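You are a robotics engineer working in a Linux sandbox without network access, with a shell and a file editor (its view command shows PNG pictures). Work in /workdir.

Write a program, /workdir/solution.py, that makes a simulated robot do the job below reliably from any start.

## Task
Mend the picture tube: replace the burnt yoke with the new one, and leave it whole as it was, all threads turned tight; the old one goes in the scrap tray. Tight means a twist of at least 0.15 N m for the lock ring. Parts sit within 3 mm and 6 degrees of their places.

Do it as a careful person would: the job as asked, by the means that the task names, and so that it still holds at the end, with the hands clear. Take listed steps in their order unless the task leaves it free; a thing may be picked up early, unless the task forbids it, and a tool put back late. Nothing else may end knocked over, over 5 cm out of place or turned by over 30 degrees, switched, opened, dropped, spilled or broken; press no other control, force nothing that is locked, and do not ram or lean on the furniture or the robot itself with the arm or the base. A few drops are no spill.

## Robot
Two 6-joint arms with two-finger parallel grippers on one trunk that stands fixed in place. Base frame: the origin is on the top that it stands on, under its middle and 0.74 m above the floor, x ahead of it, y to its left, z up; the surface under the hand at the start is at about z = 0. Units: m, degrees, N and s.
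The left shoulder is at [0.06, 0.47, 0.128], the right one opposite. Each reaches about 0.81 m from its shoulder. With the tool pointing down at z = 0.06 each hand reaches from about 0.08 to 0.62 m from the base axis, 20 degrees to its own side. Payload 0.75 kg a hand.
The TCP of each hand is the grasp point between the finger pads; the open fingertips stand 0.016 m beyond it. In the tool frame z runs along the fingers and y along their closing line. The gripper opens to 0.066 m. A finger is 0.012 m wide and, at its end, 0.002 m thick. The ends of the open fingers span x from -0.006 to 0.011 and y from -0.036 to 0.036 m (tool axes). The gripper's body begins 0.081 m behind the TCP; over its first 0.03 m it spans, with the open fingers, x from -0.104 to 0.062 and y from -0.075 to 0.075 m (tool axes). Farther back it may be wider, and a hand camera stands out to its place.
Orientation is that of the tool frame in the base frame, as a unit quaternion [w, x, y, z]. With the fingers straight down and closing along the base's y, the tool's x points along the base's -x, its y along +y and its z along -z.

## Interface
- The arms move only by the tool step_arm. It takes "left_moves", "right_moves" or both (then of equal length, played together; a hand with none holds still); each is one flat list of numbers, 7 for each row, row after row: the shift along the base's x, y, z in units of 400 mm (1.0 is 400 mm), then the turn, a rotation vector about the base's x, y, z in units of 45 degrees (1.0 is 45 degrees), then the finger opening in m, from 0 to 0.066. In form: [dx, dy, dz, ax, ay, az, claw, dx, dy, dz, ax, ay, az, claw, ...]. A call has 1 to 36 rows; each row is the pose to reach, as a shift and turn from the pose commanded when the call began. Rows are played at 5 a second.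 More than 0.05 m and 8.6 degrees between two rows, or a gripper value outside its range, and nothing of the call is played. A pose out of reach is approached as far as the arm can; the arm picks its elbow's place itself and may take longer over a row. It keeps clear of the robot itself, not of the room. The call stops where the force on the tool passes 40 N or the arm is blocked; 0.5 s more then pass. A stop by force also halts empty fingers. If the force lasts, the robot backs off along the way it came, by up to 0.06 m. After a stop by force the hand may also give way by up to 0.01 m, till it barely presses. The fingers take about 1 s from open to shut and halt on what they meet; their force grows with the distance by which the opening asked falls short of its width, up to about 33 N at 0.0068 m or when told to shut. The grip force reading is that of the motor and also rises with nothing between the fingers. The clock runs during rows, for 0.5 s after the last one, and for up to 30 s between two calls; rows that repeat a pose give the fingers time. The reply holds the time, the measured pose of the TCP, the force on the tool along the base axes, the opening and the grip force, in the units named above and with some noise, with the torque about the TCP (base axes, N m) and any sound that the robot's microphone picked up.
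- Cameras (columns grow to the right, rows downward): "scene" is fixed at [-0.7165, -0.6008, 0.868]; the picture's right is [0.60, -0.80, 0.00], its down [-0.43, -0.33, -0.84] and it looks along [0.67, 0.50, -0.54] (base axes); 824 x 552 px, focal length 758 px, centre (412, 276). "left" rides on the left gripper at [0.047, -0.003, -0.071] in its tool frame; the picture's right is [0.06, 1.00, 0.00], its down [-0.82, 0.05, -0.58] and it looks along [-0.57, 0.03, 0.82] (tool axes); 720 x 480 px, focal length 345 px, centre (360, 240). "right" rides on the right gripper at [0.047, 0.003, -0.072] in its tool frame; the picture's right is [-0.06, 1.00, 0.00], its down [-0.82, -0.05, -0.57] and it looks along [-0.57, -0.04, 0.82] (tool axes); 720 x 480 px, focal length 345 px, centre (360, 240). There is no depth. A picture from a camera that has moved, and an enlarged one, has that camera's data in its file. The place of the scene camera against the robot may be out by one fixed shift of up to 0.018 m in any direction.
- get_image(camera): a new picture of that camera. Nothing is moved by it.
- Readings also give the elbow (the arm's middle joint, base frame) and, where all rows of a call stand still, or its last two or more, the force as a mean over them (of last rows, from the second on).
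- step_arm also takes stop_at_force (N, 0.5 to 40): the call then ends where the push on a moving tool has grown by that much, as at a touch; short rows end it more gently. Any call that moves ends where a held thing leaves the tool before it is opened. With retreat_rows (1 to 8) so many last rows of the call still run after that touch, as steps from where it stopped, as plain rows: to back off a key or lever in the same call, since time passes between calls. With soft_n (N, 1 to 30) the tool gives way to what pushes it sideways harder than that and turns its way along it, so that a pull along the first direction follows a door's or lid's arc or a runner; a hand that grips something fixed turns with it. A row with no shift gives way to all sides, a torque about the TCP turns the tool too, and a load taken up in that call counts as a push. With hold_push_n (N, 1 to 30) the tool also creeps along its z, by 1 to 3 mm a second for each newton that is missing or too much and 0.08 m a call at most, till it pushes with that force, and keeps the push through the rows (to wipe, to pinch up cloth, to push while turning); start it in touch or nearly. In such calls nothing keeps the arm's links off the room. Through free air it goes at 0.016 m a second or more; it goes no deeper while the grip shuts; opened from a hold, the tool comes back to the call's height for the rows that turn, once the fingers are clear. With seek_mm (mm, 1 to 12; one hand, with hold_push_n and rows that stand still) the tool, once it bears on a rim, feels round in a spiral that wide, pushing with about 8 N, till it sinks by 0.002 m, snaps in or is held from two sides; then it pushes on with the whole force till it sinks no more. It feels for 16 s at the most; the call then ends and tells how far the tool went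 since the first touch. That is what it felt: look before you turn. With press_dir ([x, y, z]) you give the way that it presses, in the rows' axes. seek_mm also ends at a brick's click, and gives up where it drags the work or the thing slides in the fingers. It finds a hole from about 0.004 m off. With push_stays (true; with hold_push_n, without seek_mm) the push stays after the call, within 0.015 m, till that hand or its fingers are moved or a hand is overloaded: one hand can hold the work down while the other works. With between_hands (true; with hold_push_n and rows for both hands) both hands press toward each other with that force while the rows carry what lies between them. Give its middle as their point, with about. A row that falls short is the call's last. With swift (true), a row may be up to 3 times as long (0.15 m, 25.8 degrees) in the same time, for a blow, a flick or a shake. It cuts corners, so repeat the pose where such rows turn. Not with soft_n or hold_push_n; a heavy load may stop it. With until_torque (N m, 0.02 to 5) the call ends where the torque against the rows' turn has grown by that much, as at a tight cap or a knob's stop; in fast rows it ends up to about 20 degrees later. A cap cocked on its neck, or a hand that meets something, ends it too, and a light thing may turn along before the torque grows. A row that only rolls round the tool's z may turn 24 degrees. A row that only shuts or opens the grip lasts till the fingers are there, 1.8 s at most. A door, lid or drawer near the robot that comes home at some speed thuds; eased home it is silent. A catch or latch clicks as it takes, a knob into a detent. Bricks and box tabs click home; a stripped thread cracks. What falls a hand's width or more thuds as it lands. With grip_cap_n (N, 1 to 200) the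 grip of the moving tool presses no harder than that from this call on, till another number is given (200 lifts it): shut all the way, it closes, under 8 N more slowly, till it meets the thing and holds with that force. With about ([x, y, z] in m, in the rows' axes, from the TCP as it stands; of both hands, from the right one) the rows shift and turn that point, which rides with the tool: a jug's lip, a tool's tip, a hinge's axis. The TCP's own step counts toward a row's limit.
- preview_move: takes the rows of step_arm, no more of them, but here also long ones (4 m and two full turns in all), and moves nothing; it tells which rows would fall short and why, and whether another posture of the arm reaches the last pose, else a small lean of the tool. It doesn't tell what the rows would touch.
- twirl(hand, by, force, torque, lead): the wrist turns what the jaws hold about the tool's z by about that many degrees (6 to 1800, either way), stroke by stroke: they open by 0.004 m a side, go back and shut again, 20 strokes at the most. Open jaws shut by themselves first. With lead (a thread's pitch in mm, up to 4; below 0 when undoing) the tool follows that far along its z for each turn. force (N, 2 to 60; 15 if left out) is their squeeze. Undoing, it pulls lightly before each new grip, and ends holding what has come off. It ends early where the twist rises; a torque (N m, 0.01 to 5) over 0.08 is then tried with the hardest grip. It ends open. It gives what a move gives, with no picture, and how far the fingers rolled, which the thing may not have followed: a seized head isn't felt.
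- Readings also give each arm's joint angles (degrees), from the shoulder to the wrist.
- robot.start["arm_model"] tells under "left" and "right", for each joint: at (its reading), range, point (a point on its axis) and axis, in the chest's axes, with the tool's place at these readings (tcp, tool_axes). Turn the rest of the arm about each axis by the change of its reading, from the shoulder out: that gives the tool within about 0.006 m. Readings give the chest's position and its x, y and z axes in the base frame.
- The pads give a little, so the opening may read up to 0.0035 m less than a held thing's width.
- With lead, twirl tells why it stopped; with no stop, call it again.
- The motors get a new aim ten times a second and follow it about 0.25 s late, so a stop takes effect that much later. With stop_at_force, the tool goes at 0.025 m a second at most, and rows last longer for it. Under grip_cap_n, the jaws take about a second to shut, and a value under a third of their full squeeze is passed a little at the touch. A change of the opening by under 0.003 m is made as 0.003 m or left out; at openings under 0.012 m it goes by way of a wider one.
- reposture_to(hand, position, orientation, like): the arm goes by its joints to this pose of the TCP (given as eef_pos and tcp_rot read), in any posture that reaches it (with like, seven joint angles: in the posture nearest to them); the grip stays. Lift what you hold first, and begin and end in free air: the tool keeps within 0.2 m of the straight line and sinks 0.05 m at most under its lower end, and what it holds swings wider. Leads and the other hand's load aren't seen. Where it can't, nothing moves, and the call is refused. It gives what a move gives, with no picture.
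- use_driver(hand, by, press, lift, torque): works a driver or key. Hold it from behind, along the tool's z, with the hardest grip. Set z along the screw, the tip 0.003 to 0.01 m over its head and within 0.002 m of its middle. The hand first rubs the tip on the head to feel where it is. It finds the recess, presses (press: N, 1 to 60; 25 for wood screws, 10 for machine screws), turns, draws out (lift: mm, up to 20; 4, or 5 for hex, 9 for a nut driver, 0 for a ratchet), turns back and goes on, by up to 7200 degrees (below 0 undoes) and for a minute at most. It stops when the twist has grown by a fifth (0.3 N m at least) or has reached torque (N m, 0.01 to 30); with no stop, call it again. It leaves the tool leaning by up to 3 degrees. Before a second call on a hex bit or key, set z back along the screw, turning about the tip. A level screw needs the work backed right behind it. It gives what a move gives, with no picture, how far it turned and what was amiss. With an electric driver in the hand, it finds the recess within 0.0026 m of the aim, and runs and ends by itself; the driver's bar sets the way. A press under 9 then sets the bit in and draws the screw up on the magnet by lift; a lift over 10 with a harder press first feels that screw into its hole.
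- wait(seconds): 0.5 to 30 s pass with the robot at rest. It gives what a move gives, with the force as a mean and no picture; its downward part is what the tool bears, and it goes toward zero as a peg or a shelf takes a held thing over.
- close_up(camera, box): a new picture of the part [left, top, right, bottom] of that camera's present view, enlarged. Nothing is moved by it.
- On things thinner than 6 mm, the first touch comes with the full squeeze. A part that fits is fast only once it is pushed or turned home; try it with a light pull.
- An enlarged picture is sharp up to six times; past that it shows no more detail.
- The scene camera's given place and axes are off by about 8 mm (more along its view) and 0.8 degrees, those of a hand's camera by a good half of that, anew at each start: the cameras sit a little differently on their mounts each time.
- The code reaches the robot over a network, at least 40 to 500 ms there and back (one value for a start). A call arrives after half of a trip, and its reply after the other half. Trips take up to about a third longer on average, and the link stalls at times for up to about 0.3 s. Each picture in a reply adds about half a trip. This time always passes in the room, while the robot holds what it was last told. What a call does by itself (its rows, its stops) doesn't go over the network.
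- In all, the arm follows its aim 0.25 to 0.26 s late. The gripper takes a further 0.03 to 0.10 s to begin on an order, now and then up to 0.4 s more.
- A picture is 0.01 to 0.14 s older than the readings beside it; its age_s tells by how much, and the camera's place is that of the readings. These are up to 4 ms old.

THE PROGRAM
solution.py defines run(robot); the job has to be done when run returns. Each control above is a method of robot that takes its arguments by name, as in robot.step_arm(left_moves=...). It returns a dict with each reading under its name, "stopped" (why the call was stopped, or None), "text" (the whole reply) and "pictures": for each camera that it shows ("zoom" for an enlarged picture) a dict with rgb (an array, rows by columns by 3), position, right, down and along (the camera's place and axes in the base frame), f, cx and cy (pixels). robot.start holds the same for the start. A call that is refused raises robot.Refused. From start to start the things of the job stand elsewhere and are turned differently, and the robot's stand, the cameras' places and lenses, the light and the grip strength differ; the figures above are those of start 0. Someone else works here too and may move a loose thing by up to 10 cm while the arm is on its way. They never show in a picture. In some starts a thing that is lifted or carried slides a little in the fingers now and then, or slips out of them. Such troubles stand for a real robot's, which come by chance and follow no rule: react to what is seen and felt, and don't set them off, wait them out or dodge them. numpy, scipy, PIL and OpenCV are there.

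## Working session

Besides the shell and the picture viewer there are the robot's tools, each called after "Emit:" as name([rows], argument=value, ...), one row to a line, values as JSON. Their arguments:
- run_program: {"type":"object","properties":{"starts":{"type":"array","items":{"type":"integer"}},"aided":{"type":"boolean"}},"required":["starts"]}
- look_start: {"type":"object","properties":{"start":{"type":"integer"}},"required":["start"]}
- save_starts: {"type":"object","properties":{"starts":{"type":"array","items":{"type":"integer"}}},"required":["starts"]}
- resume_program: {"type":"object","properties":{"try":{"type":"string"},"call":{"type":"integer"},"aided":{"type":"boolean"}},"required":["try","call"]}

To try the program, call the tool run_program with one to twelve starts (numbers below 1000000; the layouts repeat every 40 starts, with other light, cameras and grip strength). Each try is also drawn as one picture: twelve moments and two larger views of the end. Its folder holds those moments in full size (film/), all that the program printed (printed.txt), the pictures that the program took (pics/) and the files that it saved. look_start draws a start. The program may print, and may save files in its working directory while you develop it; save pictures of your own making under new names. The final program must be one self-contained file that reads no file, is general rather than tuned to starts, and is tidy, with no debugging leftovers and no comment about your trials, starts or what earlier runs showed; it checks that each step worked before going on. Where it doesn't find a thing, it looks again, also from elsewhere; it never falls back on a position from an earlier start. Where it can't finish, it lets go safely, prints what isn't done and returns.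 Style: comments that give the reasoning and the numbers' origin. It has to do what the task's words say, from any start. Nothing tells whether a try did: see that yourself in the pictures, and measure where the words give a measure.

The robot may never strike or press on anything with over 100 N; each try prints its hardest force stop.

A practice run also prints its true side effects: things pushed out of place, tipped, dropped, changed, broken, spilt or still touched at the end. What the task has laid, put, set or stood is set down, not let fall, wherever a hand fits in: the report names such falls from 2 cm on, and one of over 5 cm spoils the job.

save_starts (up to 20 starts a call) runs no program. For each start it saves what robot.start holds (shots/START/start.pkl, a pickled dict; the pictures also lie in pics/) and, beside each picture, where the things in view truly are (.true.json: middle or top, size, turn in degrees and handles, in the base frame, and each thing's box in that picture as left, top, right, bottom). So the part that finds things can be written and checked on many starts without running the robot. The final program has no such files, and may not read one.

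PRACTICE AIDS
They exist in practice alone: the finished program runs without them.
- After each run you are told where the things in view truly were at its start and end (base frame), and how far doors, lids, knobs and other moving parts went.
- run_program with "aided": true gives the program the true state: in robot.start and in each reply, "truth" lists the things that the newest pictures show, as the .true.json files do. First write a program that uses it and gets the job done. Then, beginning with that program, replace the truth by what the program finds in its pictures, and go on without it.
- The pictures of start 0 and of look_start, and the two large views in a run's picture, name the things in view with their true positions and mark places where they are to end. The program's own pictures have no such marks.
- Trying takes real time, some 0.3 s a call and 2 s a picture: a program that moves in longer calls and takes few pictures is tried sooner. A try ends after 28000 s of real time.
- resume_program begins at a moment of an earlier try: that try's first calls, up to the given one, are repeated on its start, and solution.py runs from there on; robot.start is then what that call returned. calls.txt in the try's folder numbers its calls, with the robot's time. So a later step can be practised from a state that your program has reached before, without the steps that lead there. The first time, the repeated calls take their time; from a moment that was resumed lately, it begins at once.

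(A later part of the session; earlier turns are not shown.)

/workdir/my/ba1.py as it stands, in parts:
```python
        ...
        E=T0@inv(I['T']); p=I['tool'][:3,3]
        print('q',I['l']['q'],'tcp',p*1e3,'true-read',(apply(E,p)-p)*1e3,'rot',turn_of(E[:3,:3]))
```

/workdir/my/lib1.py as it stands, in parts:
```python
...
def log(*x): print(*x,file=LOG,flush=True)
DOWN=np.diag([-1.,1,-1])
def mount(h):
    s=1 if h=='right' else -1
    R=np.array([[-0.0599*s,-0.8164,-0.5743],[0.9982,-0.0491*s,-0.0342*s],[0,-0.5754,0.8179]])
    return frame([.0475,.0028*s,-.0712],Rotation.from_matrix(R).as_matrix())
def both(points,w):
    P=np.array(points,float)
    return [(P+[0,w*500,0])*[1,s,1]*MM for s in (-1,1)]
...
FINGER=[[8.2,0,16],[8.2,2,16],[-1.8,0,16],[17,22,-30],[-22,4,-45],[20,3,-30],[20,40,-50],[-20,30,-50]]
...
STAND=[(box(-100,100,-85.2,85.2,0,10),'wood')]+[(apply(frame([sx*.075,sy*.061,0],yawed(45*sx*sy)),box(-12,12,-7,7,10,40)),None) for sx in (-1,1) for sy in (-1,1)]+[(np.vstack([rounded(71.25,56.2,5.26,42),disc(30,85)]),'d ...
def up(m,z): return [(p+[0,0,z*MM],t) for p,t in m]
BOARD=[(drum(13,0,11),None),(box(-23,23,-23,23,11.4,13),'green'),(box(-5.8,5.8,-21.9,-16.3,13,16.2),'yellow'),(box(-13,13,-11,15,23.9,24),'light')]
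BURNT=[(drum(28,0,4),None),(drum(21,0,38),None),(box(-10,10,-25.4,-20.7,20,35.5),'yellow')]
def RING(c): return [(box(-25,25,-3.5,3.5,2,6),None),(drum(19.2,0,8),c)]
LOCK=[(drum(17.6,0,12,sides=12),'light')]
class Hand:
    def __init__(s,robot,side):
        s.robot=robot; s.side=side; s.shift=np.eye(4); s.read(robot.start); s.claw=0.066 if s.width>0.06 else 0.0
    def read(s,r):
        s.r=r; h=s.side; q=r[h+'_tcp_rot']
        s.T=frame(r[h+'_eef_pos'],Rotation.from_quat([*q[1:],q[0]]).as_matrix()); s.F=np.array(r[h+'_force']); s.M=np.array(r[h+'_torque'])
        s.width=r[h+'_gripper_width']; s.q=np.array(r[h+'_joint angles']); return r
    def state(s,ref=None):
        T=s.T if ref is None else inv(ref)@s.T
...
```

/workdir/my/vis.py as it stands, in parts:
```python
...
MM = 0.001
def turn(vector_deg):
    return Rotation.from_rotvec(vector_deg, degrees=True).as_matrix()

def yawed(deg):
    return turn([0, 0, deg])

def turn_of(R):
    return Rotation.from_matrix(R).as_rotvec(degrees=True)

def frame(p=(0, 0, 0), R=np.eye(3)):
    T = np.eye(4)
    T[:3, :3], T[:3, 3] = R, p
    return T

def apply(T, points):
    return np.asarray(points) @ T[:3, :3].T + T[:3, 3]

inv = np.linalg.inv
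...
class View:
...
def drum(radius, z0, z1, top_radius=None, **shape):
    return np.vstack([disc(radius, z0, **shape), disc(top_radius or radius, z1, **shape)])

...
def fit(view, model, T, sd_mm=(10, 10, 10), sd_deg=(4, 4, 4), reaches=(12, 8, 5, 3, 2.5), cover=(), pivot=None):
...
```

View /workdir/start0/pics/000_scene.png

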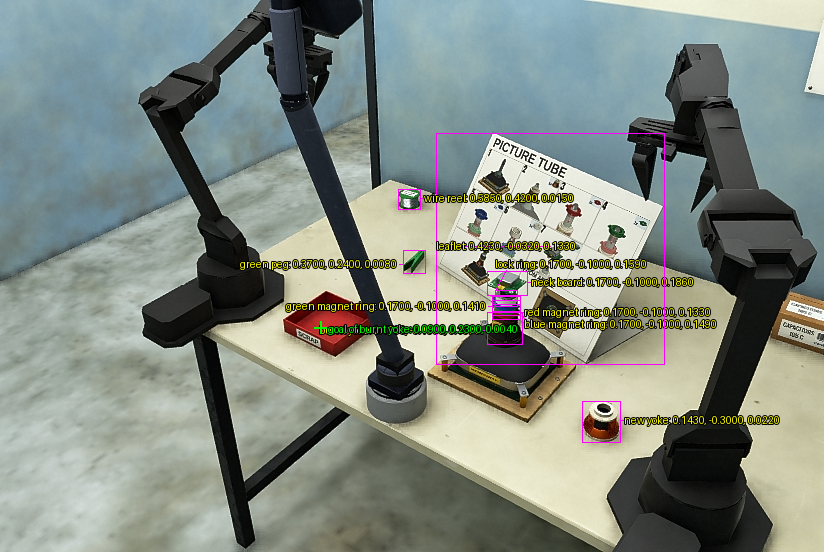

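```bash
cd /workdir && cat > my/sv1.py <<'E'
import sys; sys.path.insert(0,'my')
from ba import *
import ba1
src=open('my/lib1.py').read()
exec(src[src.index('DOWN=np.diag'):src.index('class Hand')])
TUBE=STAND+up(BURNT,85)+up(RING('red'),129)+up(RING('green'),137)+up(RING('blue'),145)+up(LOCK,153)+[(drum(13,165,174),None)]+up(BOARD,174)
out={}
for s in (1,2,3,4,15,22):
    L=pickle.load(open(f'runs/014_start{s}/L.pkl','rb')); M,am,t=pickle.load(open(f'runs/014_start{s}/M.pkl','rb'))
    T0=frame([*t['centre'][:2],0],yawed(t['yaw'])); rows=[]
    for side in ('right','left'):
      E=np.eye(3); first=True
      for l in L:
        if l['tag']!='survey' or l['side']!=side: continue
        v=View(l['pic'],l['shift']); tool=View(l['pic']).T@inv(mount(side)); cov=[apply(tool,c) for c in both(FINGER,l['w'])]
        best=None
        cands=[E]+[turn([a,b,c]) for a,b,c in [(0,0,0),(3,0,0),(-3,0,0),(0,3,0),(0,-3,0),(0,0,4),(0,0,-4),(3,3,0),(-3,-3,0),(3,-3,0),(-3,3,0)]]
        for R in cands:
            P=frame(tool[:3,3]); Tg=P@frame(R=R.T)@inv(P)@T0
            T,q,info=fit(v,TUBE,Tg,10,3,(24,16,12,8,5,3,2.5),cover=cov,pivot=tool[:3,3])
            if best is None or q>best[1]: best=T,q,info
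            if q>0.6: break
        T,q,info=best
        if info is None: continue
        X=T0@inv(T); p=tool[:3,3]
        if q>0.5: E=X[:3,:3]
        print(s,side,'q',l['q'][[0,1,3,4,5,6]],'tcp',p*1e3,'true-read',(apply(X,p)-p)*1e3,'rot',turn_of(X[:3,:3]),'%.2f'%q,info['good'].sum(), np.sqrt(np.diag(info['cov'])[:3])*1e3)
        rows.append(dict(side=side,q=l['q'],tool=tool,X=X,fit=q,n=info['good'].sum(),T=l['T']))
    out[s]=(rows,am)
pickle.dump(out,open('my/sv1.pkl','wb'))
E
time python3 my/sv1.py | tr -s ' '
```

```text
1 right q [ 69.1 -4.8 76.3 0.4 110.1 -20.6] tcp [ 170.33 -176.81 327.76] true-read [-2.93 3.4 -2.36] rot [ 0.83 0.15 -0.03] 0.91 255 [0.63 1.12 0.76]
1 right q [71.8 -0.8 85.5 0.4 95.3 -0.8] tcp [ 169.17 -132.75 256.95] true-read [-2.91 2.8 -2.45] rot [ 0.93 0.25 -0.16] 0.95 307 [0.26 0.45 0.41]
1 right q [ 60.9 -12.9 101.9 0.3 92.6 -43.2] tcp [ 197.73 -219.47 239.79] true-read [-1.98 3.54 -1.74] rot [ 0.6 0.12 -0.17] 0.92 321 [0.53 0.86 0.31]
1 right q [ 54.3 -27.9 121.6 0.5 87.7 -39. ] tcp [ 178.69 -300.87 202.52] true-read [-1.72 3.21 -0.24] rot [ 0.52 0.02 -0.27] 0.91 228 [1.08 1.65 1.22]
1 right q [ 54.2 -27. 133.3 0.5 73.7 -39.1] tcp [ 177.91 -302.7 138.71] true-read [-1.98 1.56 0.9 ] rot [ 0.51 0. -0.54] 0.78 145 [1.46 1.05 2.07]
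1 right q [ -7.5 -20.3 96.3 0.2 105.1 -115.7] tcp [ 296.39 -500.42 303.37] true-read [ 2.74 -0.1 1.65] rot [ 0.07 -0.6 0.02] 0.84 131 [4.35 4.47 4.99]
1 right q [ -12.4 -20.4 115.8 0.2 86.3 -119.8] tcp [ 298.23 -521.2 202.31] true-read [ 0.94 -0.48 1.31] rot [ 0.05 -0.81 -0.22] 0.89 82 [5.27 3.45 5.88]
1 right q [ -12.7 4.2 70.6 0.1 106.3 -131.9] tcp [ 417.92 -550.5 302.11] true-read [ 1.59 -1.35 1.4 ] rot [ 0.04 -0.8 -0.05] 0.88 93 [6.22 5.09 6.33]
1 right q [ 25.3 -35.1 106.4 0.5 109.7 -70.5] tcp [ 200.71 -401.03 304.51] true-read [0.5 3.4 1.07] rot [ 0.29 -0.31 -0.01] 0.92 180 [2.68 3.54 2.62]
1 right q [ 42.3 -3. 73.2 0.3 110.7 -88.5] tcp [ 297.96 -251.82 332.86] true-read [ 0.12 2.48 -1.03] rot [ 0.75 -0.16 0.05] 0.82 173 [2.08 2.48 1.01]
1 right q [ 70.6 -2.7 78.6 0.5 104.6 -19.6] tcp [ 169.08 -153.22 304.15] true-read [-2.71 3.32 -2.32] rot [ 0.78 0.2 -0.09] 0.94 257 [0.44 0.85 0.61]
1 right q [ 73.5 31.5 39.5 -0.3 110. -159.8] tcp [199.5 -2.52 251. ] true-read [-1.78 3.83 -2.35] rot [ 0.63 -0.09 -0.06] 0.81 257 [0.64 0.97 0.5 ]
1 right q [ 69.2 -4.7 76.1 0.5 109.8 -21.2] tcp [ 169.82 -174.81 328.06] true-read [-2.84 3.09 -2.13] rot [ 0.86 0.19 -0.03] 0.94 262 [0.61 1.08 0.74]
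1 left q [ 57.7 -17.4 94.6 0.1 103.5 -37. ] tcp [197.39 252.55 298.66] true-read [ 1.79 -1.57 3.14] rot [0.7 0.11 4.06] 0.90 164 [3.43 4.06 3.81]
1 left q [ 69.2 7.4 77.1 0.1 96.6 -29.3] tcp [198.82 103.48 246.87] true-read [-0.08 -2.17 0.9 ] rot [0.72 0. 4.16] 0.89 231 [1.53 1.82 0.9 ]
1 left q [ 73.4 7.9 100.4 0.1 71.5 -16.9] tcp [169.68 100.85 122.45] true-read [-0.58 -0.39 4.6 ] rot [ 1.26 -0.03 4.37] 0.81 149 [1.58 0.95 2.06]
1 left q [ 80.1 -23. 128.3 -0.1 75.3 0.9] tcp [ 99.19 249.14 148.11] true-read [ 0.76 -0.14 3.95] rot [0.73 0.1 4.2 ] 0.84 93 [4.34 2.72 5.58]
1 left q [ 35.8 -12.6 99.7 -0.1 93.3 -72.2] tcp [296.13 299.99 249.01] true-read [ 0.35 -0.04 2.88] rot [0.71 0.25 4.23] 0.83 112 [4.81 3.93 6.11]
2 right q [ 68.8 -4.8 76.5 0.2 109.8 -20.7] tcp [ 172.4 -176.87 326.76] true-read [ 0.46 -0.79 -1.56] rot [-0.19 0.13 -0.43] 0.91 252 [0.67 1.2 0.8 ]
2 right q [72. -0.5 85.3 0.2 95.4 -0.1] tcp [ 168.11 -132.08 255.94] true-read [ 0.99 -0.79 -1.87] rot [-0.22 0.11 -0.49] 0.93 297 [0.25 0.47 0.41]
2 right q [ 60.7 -12.6 102.1 0.2 91.9 -43.2] tcp [ 199.68 -219.06 236.62] true-read [ 0.83 -0.08 -1.48] rot [-0.41 0.29 -0.46] 0.92 320 [0.59 0.89 0.31]
2 right q [ 55.2 -28.1 122. 0.2 86.9 -38.3] tcp [ 177.09 -299.1 200.62] true-read [ 0.98 -0.5 -0.23] rot [-0.53 0.33 -0.5 ] 0.88 226 [1.06 1.57 1.23]
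2 right q [ 54.8 -26.6 133.5 0.2 72.7 -38.3] tcp [ 178.1 -300.44 135.89] true-read [ 2.1 -0.74 1.52] rot [-0.95 0.5 -0.24] 0.77 150 [1.62 1.11 1.66]
2 right q [ -7.9 -20.4 96.7 0.1 104.6 -116. ] tcp [ 297.32 -502.79 301.97] true-read [1.77 0.3 2.78] rot [-0.3 0.51 -0.38] 0.77 118 [5.65 4.79 5.56]
2 right q [ -12.6 -20.4 115.5 0. 86.2 -120. ] tcp [ 298.82 -523.7 203.66] true-read [ 1.65 -0.13 1.43] rot [-0.12 0.48 -0.41] 0.86 78 [5.59 3.69 5.98]
2 right q [ -12.8 4. 71.3 -0.1 105.8 -131.6] tcp [ 416.95 -551.99 300.1 ] true-read [ 1.68 -1.37 1.12] rot [ 0.12 0.27 -0.4 ] 0.83 91 [6.2 5.34 6.41]
2 right q [ 26.3 -35.3 107. 0.2 109.2 -69.4] tcp [ 199.67 -399.59 302.34] true-read [ 1.19 -0.23 0.49] rot [-0.28 0.44 -0.43] 0.88 179 [2.61 3.72 2.81]
2 right q [ 43. -3.3 74. 0.2 109.9 -87.6] tcp [ 295.17 -248.79 330.76] true-read [ 2.29 -1.31 -1.33] rot [-0.04 0.53 -0.37] 0.84 175 [2.08 2.51 1.08]
2 right q [ 70.8 -2.8 79.3 0.3 104. -19.4] tcp [ 168.34 -153.57 301.4 ] true-read [ 0.92 -0.11 -2.19] rot [-0.33 0.15 -0.45] 0.94 266 [0.47 0.93 0.63]
2 right q [ 73.3 32.1 38.8 -0.1 110.4 -159.6] tcp [200.59 -2.12 249.24] true-read [ 1.68 0.08 -1.84] rot [-0.67 0.14 -0.4 ] 0.80 268 [0.6 0.89 0.44]
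2 right q [ 69. -4.8 76.2 0.2 109.5 -21.5] tcp [ 171.74 -175.17 327.83] true-read [ 0.48 -0.57 -1.83] rot [-0.27 0.11 -0.61] 0.90 250 [0.7 1.25 0.81]
2 left q [ 57.5 -17.5 94.4 0.1 103.9 -37.1] tcp [197.17 254.19 300.01] true-read [-3.73 -9.16 -1.79] rot [-2.5 -1.41 0.26] 0.89 164 [3.38 4.28 3.81]
2 left q [ 69.7 7.6 76.9 0. 96.6 -28.8] tcp [196.51 101.58 246.03] true-read [ -8.4 -11.45 -2.64] rot [-2.22 -0.98 0.66] 0.86 243 [1.24 1.97 0.88]
2 left q [ 73.1 8.3 99.6 0. 72.2 -16.9] tcp [172.4 99.45 124.2 ] true-read [-7.07 -7.75 0.65] rot [-1.85 -0.66 0.75] 0.76 144 [1.33 0.85 1.77]
2 left q [ 79.8 -22.7 127.7 -0.1 75.6 1.1] tcp [100.02 247.15 149.84] true-read [-7.69 -6.02 1.86] rot [-2.16 -0.22 0.6 ] 0.79 89 [3.89 3.09 5.85]
2 left q [ 35.9 -12.4 99.4 -0.1 93.4 -71.9] tcp [296.37 299.6 249.36] true-read [-0.78 -5.24 -2.29] rot [-2.1 -2.03 0.63] 0.83 110 [4.59 3.98 6.07]
3 right q [ 68.8 -6.5 77.6 0.4 109.6 -20.7] tcp [ 170.44 -181.27 327.08] true-read [1.52 6.92 1.41] rot [ 0.69 -4.22 -1.75] 0.92 244 [0.67 1.23 0.83]
3 right q [71.8 -0.4 85.7 0.3 95.2 -0.6] tcp [ 171.57 -130.48 250.3 ] true-read [0.01 7.58 1.58] rot [ 0.9 -4.42 -0.72] 0.95 294 [0.22 0.45 0.46]
3 right q [ 60.9 -12.6 102. 0.3 92.2 -43.2] tcp [ 199.32 -216.25 234.02] true-read [3.39 5.48 2.12] rot [-0.2 -4.48 -0.38] 0.92 292 [0.56 0.9 0.35]
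3 right q [ 54.4 -27.8 121.7 0.4 87.3 -38.9] tcp [ 180.47 -297.97 198.08] true-read [4.28 3.44 3.68] rot [-0.86 -4.5 -0.18] 0.91 230 [1.07 1.48 1.03]
3 right q [ 54.6 -26.7 133.8 0.3 73.1 -38.5] tcp [ 178.31 -300.09 131.82] true-read [3.87 2.91 5.07] rot [-0.81 -4.28 0.87] 0.80 146 [1.25 0.92 2.01]
3 right q [ -7.1 -20.5 96.8 0.2 104.7 -115. ] tcp [ 297.05 -496.23 298.38] true-read [ 1.87 -6.42 4.09] rot [-4.73 -1.24 -1.1 ] 0.87 117 [4.34 4.2 5.6 ]
3 right q [ -11.7 -20.5 115.9 0.2 86. -119.2] tcp [ 299.49 -516.61 199.2 ] true-read [-0.73 -8.67 3.01] rot [-4.71 -1.07 0.14] 0.84 70 [5.32 4.64 6.55]
3 right q [ -12.7 3.7 71.9 -0.2 105.3 -131.7] tcp [ 416.69 -549.22 295.19] true-read [ 1.69 -4.31 3.64] rot [-4.78 -0.85 -1.18] 0.83 73 [6.87 5.27 7.07]
3 right q [ 25.1 -35.8 107. 0.4 109.5 -70.6] tcp [ 199.92 -400.74 300.05] true-read [3.67 0.87 6.3 ] rot [-3.55 -3.52 -1.72] 0.89 174 [2.64 3.19 2.65]
3 right q [ 42. -2.9 73.3 0.3 110.6 -88.7] tcp [ 298.92 -251.09 328.74] true-read [4.16 2.36 1.77] rot [-1.4 -3.92 -1.79] 0.85 170 [2.08 2.45 1.15]
3 right q [ 70.9 -2.1 78.4 0.3 104.5 -19.2] tcp [ 170.23 -148.91 298.34] true-read [0.99 7.58 1.43] rot [ 0.78 -4.31 -1.42] 0.95 253 [0.43 0.86 0.67]
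3 right q [ 73.4 31.5 40.2 -0.1 109.5 -159.8] tcp [199.28 -4.05 243.92] true-read [-1.03 12.87 1.7 ] rot [ 0.68 -4.22 -1.76] 0.82 245 [0.64 1.09 0.52]
3 right q [ 69.4 -4.6 76.7 0.3 109.3 -21. ] tcp [ 171.28 -172.01 321.28] true-read [0.98 6.92 1.27] rot [ 0.77 -4.31 -1.67] 0.92 255 [0.62 1.12 0.79]
3 left q [ 57.7 -17.8 94.9 0. 103.3 -36.7] tcp [196.81 253.03 299. ] true-read [-2.11 -5.05 2.36] rot [-0.64 -0.12 -2.65] 0.88 162 [3.35 3.9 3.71]
3 left q [ 68.7 6.9 77.5 0.1 96.3 -29.9] tcp [202. 104.68 248.08] true-read [-2.67 -4.12 -0.16] rot [-1.07 0. -2.76] 0.86 241 [1.29 1.87 0.91]
3 left q [ 73.4 8.2 100.2 0. 71.6 -17. ] tcp [170.16 99.67 121.81] true-read [-2.7 -1.65 2.91] rot [-0.84 0.24 -2.66] 0.76 145 [1.68 0.67 1.65]
3 left q [ 80. -22.6 128.5 -0.2 74.8 1.4] tcp [ 99.79 247.18 146.01] true-read [-3.78 1.41 2.62] rot [-1.26 0.39 -2.57] 0.83 87 [3.51 3.07 4.36]
3 left q [ 35.6 -12.5 99.2 0. 93.5 -72.4] tcp [297.62 299.41 251.29] true-read [-0.37 -1.23 0.39] rot [-0.64 -0.63 -2.67] 0.89 108 [4.65 4.03 6.34]
4 right q [ 69.4 -6.5 77.3 0.2 109.6 -20.4] tcp [ 166.9 -181.91 332.12] true-read [-8.49 2.87 1.51] rot [ 3.55 3.39 -1.61] 0.92 239 [0.75 1.27 0.88]
4 right q [72. -0.9 86.4 0.2 94.5 -0.3] tcp [ 168.19 -132.84 253.39] true-read [-8.82 3.34 1.79] rot [ 3.53 3.71 -2.74] 0.96 298 [0.27 0.43 0.42]
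4 right q [ 61. -12.6 102.1 0.2 92.2 -42.9] tcp [ 198.13 -219.09 236.79] true-read [-8.58 5.2 1.46] rot [ 3.87 3.07 -3.01] 0.91 322 [0.51 0.82 0.35]
4 right q [ 55.1 -28. 122.1 0.1 87.1 -38.1] tcp [ 177.63 -299.67 200.01] true-read [-9.02 6.45 2.01] rot [ 3.92 2.64 -3.31] 0.92 267 [1. 1.4 0.92]
4 right q [ 54.8 -26.5 133.9 0.1 72.6 -38.2] tcp [ 177.71 -301.5 133.78] true-read [-7.39 5.93 2.4 ] rot [ 3.85 2.71 -4.09] 0.88 189 [1.18 1.22 1.75]
4 right q [ -7.5 -20.5 96.7 0.1 104.6 -115.5] tcp [ 297.12 -500.85 302.04] true-read [2.39 1.19 0.81] rot [ 3.66 -1.96 -2.23] 0.87 137 [4.96 4.82 5.14]
4 right q [ -12.3 -20.5 116.1 0.1 85.7 -119.5] tcp [ 298.97 -521.36 201.27] true-read [ 3.31 1.75 -0.1 ] rot [ 3.53 -2.21 -3.5 ] 0.81 79 [5.7 3.8 6.1]
4 right q [ -12.8 4. 71.1 0. 105.6 -131.7] tcp [ 417.8 -551.21 301.06] true-read [ 2.32 -2.68 1.07] rot [ 3.41 -2.52 -2.12] 0.87 99 [6.24 5.55 6.45]
4 right q [ 25.8 -35.1 107.1 0.2 108.7 -70.2] tcp [ 202.61 -400.07 300.99] true-read [-2.53 6.44 1.28] rot [ 4.49 0.35 -1.68] 0.92 184 [2.51 3.83 2.52]
4 right q [ 42.4 -3.3 73.8 0.2 110. -88.2] tcp [ 297.72 -251.39 331.46] true-read [-2.64 2.3 0.77] rot [ 4.68 1.8 -1.72] 0.85 181 [1.96 2.49 1.11]
4 right q [ 71. -2.6 79.2 0.2 104.4 -19.2] tcp [ 167.55 -153.2 300.36] true-read [-8.6 3.04 1.8 ] rot [ 3.47 3.56 -2.12] 0.94 262 [0.47 0.84 0.64]
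4 right q [ 73.5 31.8 39.5 -0.1 110. -159.7] tcp [198.42 -1.45 248.67] true-read [-5.16 3.5 3.3 ] rot [ 2.96 3.33 -1.81] 0.81 251 [0.63 0.99 0.55]
4 right q [ 69.4 -4.7 76.5 0.3 109.6 -20.9] tcp [ 169.74 -174.65 325.96] true-read [-8.51 2.7 2.02] rot [ 3.55 3.41 -1.62] 0.92 234 [0.7 1.27 0.87]
4 left q [ 57.6 -17.8 94.9 0. 103.3 -37. ] tcp [197.36 254.12 298.64] true-read [4.72 1.72 1.77] rot [ 1.59 -1.16 -0.25] 0.87 160 [3.64 4.3 4.28]
4 left q [ 69.3 6.6 77.7 0.2 96.3 -29. ] tcp [197.47 105.63 248.63] true-read [ 3.85 -1.53 0.64] rot [ 1.52 -1.49 -0.54] 0.85 228 [1.47 2.04 1.05]
4 left q [ 73.4 8.2 99.7 0.1 72.1 -16.9] tcp [170.58 99.03 124.14] true-read [1.22 1.15 4.41] rot [ 1.93 -1.85 -1.01] 0.78 146 [1.78 0.93 2.01]
4 left q [ 79.4 -23. 128.2 0. 75.4 0.5] tcp [101.62 249.36 148.84] true-read [3.41 2.65 4.23] rot [ 1.29 -1.68 -0.95] 0.84 92 [4.18 2.81 5.7 ]
4 left q [ 35.2 -12.6 99.9 0.3 93. -72.4] tcp [297.89 301.87 248.11] true-read [1.54 2.3 2.62] rot [ 2.31 -0.61 -0.54] 0.83 94 [5.26 3.76 6.1 ]
15 right q [ 79.9 12.3 54.6 0.1 113.6 -9.9] tcp [128.39 -80.2 326.99] true-read [ 2.5 -4.65 -0.72] rot [-1.24 -0.36 0.04] 0.88 234 [0.79 1.54 1.02]
15 right q [ 81.1 18.4 60.3 -0.2 101.3 -0.1] tcp [128.65 -30.45 252.67] true-read [ 2.8 -3.24 -1.03] rot [-1.46 -0.54 0.2 ] 0.86 275 [0.31 0.54 0.46]
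15 right q [ 74.2 2.8 86.2 0.1 93. -30.1] tcp [ 159.1 -117.54 230.72] true-read [ 3.21 -2.68 -0.23] rot [-1.49 -0.13 0.3 ] 0.84 294 [0.59 1.06 0.35]
15 right q [ 55.1 -27.7 122. 0.1 86.5 -44.8] tcp [ 179.18 -298.59 199.65] true-read [ 3.5 -3.07 3.36] rot [-1.91 0.62 0.42] 0.84 128 [2.79 2.25 4.16]
15 right q [ 54.9 -26.4 133.8 0.1 72.3 -45. ] tcp [ 178.4 -300.86 133.57] true-read [ 2.16 -5.34 2.25] rot [-1.43 0.25 0.49] 0.81 104 [2.78 1.82 3.89]
15 right q [ -7.8 -20.8 97.7 0.2 103.6 -116.7] tcp [ 296.63 -502.32 298.14] true-read [ 0.29 -0.96 3.2 ] rot [-0.39 1.58 0.28] 0.95 102 [6.59 4.74 7.18]
15 right q [ -11.9 -20.9 116.5 0.2 84.9 -120.5] tcp [ 299.86 -520.29 200.95] true-read [ 0.42 -3.67 1.15] rot [0.08 1.41 0.42] 0.96 65 [7.03 5.2 6.72]
15 right q [ -12.6 3.6 72.2 0.1 104.9 -130.6] tcp [ 417.22 -550.38 298.21] true-read [ 1.18 -0.77 0.61] rot [-0.18 1.77 0.19] 0.96 79 [7.6 5.69 7.75]
15 right q [ 26.6 -35.5 107.1 0.2 108.7 -73.4] tcp [ 200.16 -399.18 301.72] true-read [ 2.4 -3.1 2.91] rot [-1.23 1.29 0.33] 0.87 136 [4.34 4.42 5.27]
15 right q [ 42. -3.2 74.3 0.2 109.5 -81.9] tcp [ 299.87 -252.74 328.39] true-read [ 0.59 -1.37 0.9 ] rot [-1.54 0.71 0.2 ] 0.83 146 [3.74 4.32 2.53]
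15 right q [ 80.3 17.3 52.9 0. 110.5 -10. ] tcp [130.79 -50.47 298.65] true-read [ 2.56 -4.19 -1.09] rot [-1.33 -0.42 0.07] 0.88 273 [0.5 0.98 0.7 ]
15 right q [ 80.3 43.3 13.7 0.4 123.7 -81.7] tcp [142.21 20.52 269.79] true-read [ 2.57 -3.97 -2.67] rot [-1.59 -0.22 0.06] 0.93 287 [0.37 0.21 0.46]
15 right q [ 80.5 -1.3 67.8 -0.4 114.9 67.7] tcp [ 114.47 -152.4 349.45] true-read [ 2.04 -3.6 -0.49] rot [-1.49 -0.5 0.1 ] 0.87 238 [1.08 1.13 0.91]
15 left q [ 79.5 12.7 54. -0.1 113.5 -10.3] tcp [132.71 77.86 326.34] true-read [ -5.84 -10.76 0.88] rot [-3.11 -2.28 -2.64] 0.91 227 [0.61 1.1 0.8 ]
15 left q [ 80.9 19. 59.7 0. 101.7 -0.3] tcp [130.68 28.83 250.8 ] true-read [ -6.62 -11.42 1.58] rot [-3.12 -2.38 -3.03] 0.90 256 [0.22 0.4 0.49]
15 left q [ 74.3 2.9 85.9 0. 93.1 -29.5] tcp [159.09 115.77 231.21] true-read [ -4.48 -11.8 0.73] rot [-2.72 -2.59 -3.45] 0.88 328 [0.46 0.76 0.32]
15 left q [ 54.8 -27.9 121.8 0.1 86.9 -44.6] tcp [179.44 299.54 200.56] true-read [ 0.52 -6.77 -0. ] rot [-1.97 -3.2 -3.72] 0.89 163 [2.14 2.13 3.12]
15 left q [ 54.6 -26.5 133.7 0.1 72.5 -44.9] tcp [179.27 301.35 134.58] true-read [-1.48 -5.37 2.26] rot [-1.85 -3.37 -3.98] 0.79 111 [2.45 1.61 3.37]
15 left q [ -7.2 -20.8 97.1 0.2 104.1 -115.8] tcp [297.34 499.51 301.03] true-read [0.54 2.85 1.69] rot [ 2.56 -2.59 -2.99] 0.92 85 [6.85 4.83 7.59]
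15 left q [ -12.1 -20.7 115.9 0.4 85.6 -120.4] tcp [300.02 520.25 202.27] true-read [0.47 5.44 1.42] rot [ 2.61 -2.7 -3.74] 1.00 56 [7.41 6.37 8.28]
15 left q [ -12.5 3.3 72.7 0.2 104.6 -130.3] tcp [416.91 548.5 296.89] true-read [1.45 2.89 1.76] rot [ 2.63 -2.69 -3.21] 0.91 63 [8.19 6.25 7.91]
15 left q [ 26. -35. 107. 0.3 108.6 -73.7] tcp [202.8 399.28 300.88] true-read [ 2.4 -2.56 3.12] rot [ 0.42 -3.57 -2.93] 0.87 145 [4.11 4.15 4.89]
15 left q [ 42.4 -3.5 74.8 0.2 109.1 -81.3] tcp [298.32 251.35 327.32] true-read [ 1.21 -6.03 0.49] rot [-1. -3.35 -2.9 ] 0.79 150 [3.27 4.22 2.34]
15 left q [ 80.4 16.5 54.4 -0.1 109.4 -9.7] tcp [130.32 51. 296.99] true-read [-6.02 -1.33 -1.17] rot [-4.9 -2.36 -2.91] 0.65 167 [0.46 1.55 1. ]
15 left q [ 80.3 43.3 16.1 0.4 122.6 -80.9] tcp [142.77 -23.89 257.18] true-read [-7.34 -2.56 2.55] rot [-4.93 -2.03 -2.3 ] 0.58 174 [0.42 0.54 0.55]
15 left q [ 80.4 -1.5 68.4 -0.5 114.8 68.5] tcp [115.04 153.6 347.53] true-read [ -5.36 -10.78 -0.02] rot [-3.06 -2.15 -2.81] 0.93 197 [1.2 1.14 0.89]
22 right q [ 79.9 12.2 54.7 0. 113.8 -9.6] tcp [128.48 -81.5 327.19] true-read [ 2.37 3.33 -1.47] rot [-0.12 -2.64 -3.73] 0.91 243 [0.8 1.3 0.91]
22 right q [ 81. 18.5 61. -0.1 101.2 -0.1] tcp [129.3 -31.99 248.83] true-read [ 2.37 3.92 -2.5 ] rot [-0.25 -2.87 -3.16] 0.84 261 [0.31 0.47 0.45]
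22 right q [ 74.3 2.9 86. 0.1 93.1 -29.8] tcp [ 158.93 -116.7 231. ] true-read [ 3.75 3.28 -1.99] rot [-0.68 -2.87 -2.67] 0.86 305 [0.58 0.91 0.35]
22 right q [ 55.5 -27.9 122.2 0. 86.8 -44. ] tcp [ 177.14 -299.39 199.1 ] true-read [3.39 2.46 6. ] rot [-2.83 -2.86 -2.77] 0.84 131 [2.61 2.19 3.96]
22 right q [ 55.4 -26.3 133.8 0. 72.3 -44.1] tcp [ 176.95 -299.86 133.84] true-read [ 3.04 -3.08 2.86] rot [-1.66 -2.72 -2.05] 0.77 103 [2.57 1.82 3.73]
22 right q [ -7.4 -21.1 97.9 0.1 103.5 -116.1] tcp [ 295.78 -500.77 298.42] true-read [ 0.8 -2.71 1.74] rot [-3.05 -0.07 -3.18] 0.93 90 [6.78 4.79 7.36]
22 right q [ -11.7 -21.1 116.6 0.1 85.1 -120. ] tcp [ 298.52 -519.39 200.84] true-read [ 0.17 -6.1 2.21] rot [-3.03 0.14 -2.36] 0.98 55 [7.54 6.22 8.3 ]
22 right q [ -12.5 3.6 72.5 0.1 104.7 -130.1] tcp [ 417.54 -549.44 296.59] true-read [ 1.92 -2.32 1.79] rot [-3. 0.26 -3.21] 0.94 65 [8.07 6.57 8.06]
22 right q [ 26.5 -35.4 107.1 0.3 108.6 -73.4] tcp [ 201.05 -398.76 301.59] true-read [ 4.43 -1.53 2.76] rot [-2.82 -1.23 -3.55] 0.86 130 [4.39 4.28 5.2 ]
22 right q [ 42.4 -3.5 74.6 0.3 109.5 -81.6] tcp [ 297.3 -252.1 328.72] true-read [2.91 3.22 0.29] rot [-2.35 -2.14 -3.53] 0.79 150 [3.51 4. 2.49]
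22 right q [ 80.7 17. 53.8 0.1 110. -9.3] tcp [127.98 -50.98 296.65] true-read [ 2.05 3.89 -2.07] rot [-0.3 -2.73 -3.57] 0.88 246 [0.5 0.87 0.68]
22 right q [ 80.5 43.2 13.3 0.1 124.1 -81. ] tcp [141.3 19.53 272.21] true-read [ 0.25 3.13 -4.28] rot [-0.34 -2.36 -4.16] 0.94 290 [0.36 0.21 0.47]
22 right q [ 80.4 -2.1 69. -0.1 114.6 68.7] tcp [ 112.9 -155.53 348.12] true-read [ 2.7 4.28 -2.07] rot [-0.2 -2.81 -3.66] 0.89 217 [1.23 1.07 0.92]
22 left q [ 79.7 14.2 52.7 0.6 115. -9.8] tcp [129.41 75.99 321.96] true-read [-3.32 1.04 0.61] rot [-0.17 1.78 0.89] 0.87 239 [0.63 1.14 0.79]
22 left q [ 80.8 17.2 61.3 0.5 101.8 -0.1] tcp [128.12 36.81 256.38] true-read [-3.26 0.43 0.36] rot [-0.12 1.92 1.27] 0.89 284 [0.26 0.52 0.44]
22 left q [ 74.1 2.5 85.5 0.5 94.2 -30. ] tcp [157.91 118.74 235.96] true-read [-3.41 -0.46 1.06] rot [-0.21 1.96 1.54] 0.89 316 [0.54 0.89 0.34]
22 left q [ 53.5 -28.6 121.7 0.4 88. -46.2] tcp [179.77 305.23 203.36] true-read [-2.4 -1.4 2.51] rot [-0.94 1.94 1.53] 0.89 154 [2.27 2.37 3.71]
22 left q [ 53.8 -27.6 133.3 0.4 74.2 -46. ] tcp [178.14 305.77 139.92] true-read [-3.31 -0.29 2.16] rot [-1.15 1.7 2.13] 0.84 116 [2.47 1.46 3.07]
22 left q [ -8.1 -20.1 95.8 0.2 105.5 -116.9] tcp [296.65 503.21 304.36] true-read [1.66 0.68 0.77] rot [-2. 0.21 1.14] 0.92 104 [6.34 4.81 6.79]
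22 left q [ -12.7 -20.2 115.3 -0.1 86.9 -121.1] tcp [297.67 524.47 203.67] true-read [1.66 1.08 0.74] rot [-2.17 -0.26 1.83] 0.90 65 [7.12 5.14 6.8 ]
22 left q [ -13.2 4.5 69.7 -0.1 107. -130.9] tcp [417.19 554.32 304.03] true-read [0.92 1.78 1. ] rot [-1.85 -0.18 1.17] 0.93 82 [7.61 5.7 7.55]
22 left q [ 24.8 -35.3 106.4 0.4 110.1 -75.3] tcp [199.6 403.93 304.69] true-read [-0.37 -1.71 3.52] rot [-1.46 1.18 0.83] 0.88 143 [4.55 4.47 5.05]
22 left q [ 41.9 -3.3 73.3 0.3 110.9 -82. ] tcp [297.99 255.44 333.29] true-read [-0.69 -0.19 1.06] rot [-1.23 1.59 0.91] 0.83 147 [3.5 4.32 2.29]
22 left q [ 80.4 16.3 53.6 0.5 110.6 -9.8] tcp [128.09 54.62 302.49] true-read [-3.27 0.75 0.09] rot [-0.08 1.83 0.99] 0.90 253 [0.45 0.91 0.67]
22 left q [ 80.3 43. 12.8 0.5 125.5 -78.5] tcp [141.21 -15.15 274.14] true-read [-1.19 1.01 0.15] rot [-0.02 1.52 0.55] 0.96 277 [0.31 0.19 0.46]
22 left q [ 80.5 -3. 68.9 -0.2 115.1 71. ] tcp [111.57 160.51 353.05] true-read [-3.98 1.24 1.06] rot [-0.34 1.76 0.8 ] 0.89 204 [1.21 1.21 0.89]
real	0m14.049s
user	0m13.427s
sys	0m0.545s
```

```bash
cd /workdir && cat > my/sv2.py <<'E'
import sys; sys.path.insert(0,'my')
from ba import *
from scipy.optimize import least_squares
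J=[0,1,3,4,5,6]
def fk(am,q):
    T=np.eye(4)
    for j in J:
        R=turn(np.array(am['axis'][j])/np.linalg.norm(am['axis'][j])*(q[j]-am['at'][j])); p=np.array(am['point'][j])+[0,0,.1282]
        T=T@frame(p-R@p,R)
    return T@frame(np.array(am['tcp'])+[0,0,.1282],Rotation.from_matrix(np.array(am['tool_axes']).T).as_matrix())
if __name__=='__main__':
  out=pickle.load(open('my/sv1.pkl','rb'))
  for s,(rows,am) in out.items():
    for side in ('right','left'):
        R=[r for r in rows if r['side']==side and r['fit']>.7]
        if len(R)<8: continue
        a=am[side]
        e=np.array([np.r_[(fk(a,r['q'])[:3,3]-r['T'][:3,3])*1e3,turn_of(fk(a,r['q'])[:3,:3]@r['T'][:3,:3].T)] for r in R]); print('fk vs read',np.abs(e).max(0))
        def res(x,raw=False):
            o=[]
            dq=np.zeros(7); dq[J]=x[:6]
            for r in R:
                true=fk(a,r['q']+dq)@inv(fk(a,r['q']))@r['tool']
                true[:3,3]+=x[6:9]*MM
                obs=r['X']@r['tool']
                # error at the tube top as seen from this pose
                top=np.array([.17,-.1,.15]) if s not in(15,22) else np.array([.13,0,.15])
                D=obs@inv(true); d=np.linalg.norm(top-obs[:3,3])
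                w=1/(0.5+ (d/.15)**2)
                o.append(np.r_[(apply(D,top)-top)*1e3,turn_of(D[:3,:3])*3]*(1 if raw else w))
            return np.array(o)*([1,1,1,1/3,1/3,1/3] if raw else 1)
        f=least_squares(lambda x:np.r_[res(x).ravel(),x[:6]/5,x[6:]/5],np.zeros(9),loss='soft_l1')
        print(s,side,'offs',f.x); 
        if s in(3,4,15): print(np.c_[np.array([r['tool'][:3,3]*1e3 for r in R]).round(),res(f.x,True)])
E
python3 my/sv2.py | tr -s ' '
```

```text
fk vs read [0.5 0.52 0.47 0.1 0.11 0.12]
1 right offs [-0.12 0.23 0.22 0.5 -1.08 0.06 -2.71 -0.59 0.4 ]
fk vs read [0.46 0.38 0.55 0.09 0.09 0.11]
2 right offs [-0.12 0.2 0.04 0.06 0.21 0.34 0.83 0.18 -0.14]
fk vs read [0.56 0.32 0.69 0.11 0.14 0.08]
3 right offs [ 1.28 0.03 0.41 -3.97 -2.45 1.75 -7.18 2.44 3.57]
[[ 170. -181. 327. -0.25 -0.47 -0.36 0.09 0.03 -0.07]
 [ 172. -130. 250. -0.75 -0.05 -0.3 0.11 -0.04 -0.01]
 [ 199. -216. 234. 0.27 -0.12 0.2 -0.12 0.01 0.04]
 [ 180. -298. 198. 0.01 0.1 0.95 -0.29 -0.08 -0.07]
 [ 178. -300. 132. -0.14 -0.18 1.83 -0.37 -0.03 0.07]
 [ 297. -496. 298. -0.28 -1.88 -1.16 -0.64 0.39 0.19]
 [ 299. -517. 199. -0.18 -2.16 -1.27 -0.44 0.21 0.13]
 [ 417. -549. 295. 0.06 -1.89 -0.82 -0.56 0.39 0.15]
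 [ 200. -401. 300. -0.28 1.07 -1.06 -1.05 -0.01 -0.08]
 [ 299. -251. 329. 1.03 -1.06 0.36 -0.03 0.15 -0.08]
 [ 170. -149. 298. -0.08 -0.24 -0.38 0.05 0.01 -0.1 ]
 [ 199. -4. 244. 1.37 3.04 0.51 -0.26 0.02 -0.15]
 [ 171. -172. 321. -0.38 -0.46 -0.4 0.13 -0.02 -0.07]]
fk vs read [0.36 0.53 0.47 0.14 0.08 0.11]
4 right offs [-1.33 -0.46 0.52 4.49 -2.09 1.65 -3.39 -3.55 1.23]
[[ 167. -182. 332. 0.1 -0.31 -0.15 0.16 0.11 -0.02]
 [ 168. -133. 253. -0.1 0.34 -0.3 0.22 0.05 -0.03]
 [ 198. -219. 237. -0.06 0. -0.02 -0.05 0.16 0.02]
 [ 178. -300. 200. -0.25 -0.55 0.22 -0.27 0.15 0.09]
 [ 178. -302. 134. 0.08 -0.37 0.57 -0.24 0.38 0.33]
 [ 297. -501. 302. -0.43 -4.71 -1.65 -0.4 0.63 -0.23]
 [ 299. -521. 201. -1.12 -3.56 -2.11 -0.35 0.72 0.02]
 [ 418. -551. 301. -0.03 -4.56 -2.11 -0.37 0.43 -0.21]
 [ 203. -400. 301. 0.31 -2.96 -0.38 -0.24 0.3 0.01]
 [ 298. -251. 331. 1.14 -1.95 0.18 0.18 0.42 -0.14]
 [ 168. -153. 300. 0.08 -0.09 -0.09 0.14 0.09 -0.09]
 [ 198. -1. 249. -0.08 0.6 0.43 -0.2 -0.16 -0.19]
 [ 170. -175. 326. -0.19 -0.4 0.4 0.17 0.12 0.05]]
fk vs read [0.68 0.36 0.62 0.1 0.12 0.13]
15 right offs [-0.01 0.68 -0.84 -0.64 1.56 -0.35 1.09 -0.96 -0.21]
[[ 128. -80. 327. -0.13 -0.69 0.43 0.25 -0.04 -0.04]
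 [ 129. -30. 253. 0.03 0.03 0.1 0.03 -0.15 0.01]
 [ 159. -118. 231. 0.2 0.3 -0.1 0.03 0.08 -0.02]
 [ 179. -299. 200. 0.81 -0.11 -0.24 -0.4 0.33 0.04]
 [ 178. -301. 134. 0.07 -2.18 1.01 0.07 -0.07 -0.03]
 [ 297. -502. 298. -0.09 1.78 2.44 0.03 0.1 0.09]
 [ 300. -520. 201. 0.86 -0.46 3.25 0.4 -0.09 0.02]
 [ 417. -550. 298. 1.28 2.17 3.12 0.1 0.26 0.02]
 [ 200. -399. 302. -0.17 0.17 0.65 -0.07 0.3 0.2 ]
 [ 300. -253. 328. -1.29 1.52 0.17 -0.16 0.06 0.08]
 [ 131. -50. 299. -0.09 -0.47 0.09 0.16 -0.07 -0.04]
 [ 142. 21. 270. -0. 0.27 -0.28 -0.12 0.07 0.07]
 [ 114. -152. 349. -0.28 -0.66 -0.59 -0. -0.18 0.05]]
fk vs read [0.43 0.33 0.55 0.15 0.13 0.09]
15 left offs [ 0.8 -0.21 0.05 -1.79 -3.26 -2.65 -8.12 -0.8 -0.29]
[[133. 78. 326. 0.29 0.15 -0.35 -0.09 0.03 0.15]
 [131. 29. 251. 0.13 0.06 0.13 -0.05 -0.06 0.12]
 [159. 116. 231. -0.24 -0.7 -0.25 0.07 0.02 0.01]
 [179. 300. 201. -1.08 1.09 0.87 -0.22 0.24 -0.11]
 [179. 301. 135. -1.95 2.9 2.14 -0.1 0.05 0.04]
 [297. 500. 301. -2.23 0.41 -0.66 0.38 0.55 0.09]
 [300. 520. 202. -2.72 1.75 0.29 0.14 0.26 -0.09]
 [417. 549. 297. -2.73 1.72 0.28 0.17 0.25 -0.15]
 [203. 399. 301. -1.29 0.56 0.7 0.35 0.25 0.01]
 [298. 251. 327. -0.42 0.92 0.47 0.01 0.34 0.01]
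 [115. 154. 348. -0.35 0.18 -0.8 -0. 0.05 0.01]]
fk vs read [0.41 0.3 0.53 0.13 0.09 0.11]
22 right offs [ 0.74 0.71 -0.63 -2.86 -0.14 3.35 -2.12 0.89 -0.51]
fk vs read [0.45 0.4 0.65 0.14 0.09 0.11]
22 left offs [-0.61 0.33 -0.27 1.98 0.15 1.04 -1.02 1.77 1.41]
```

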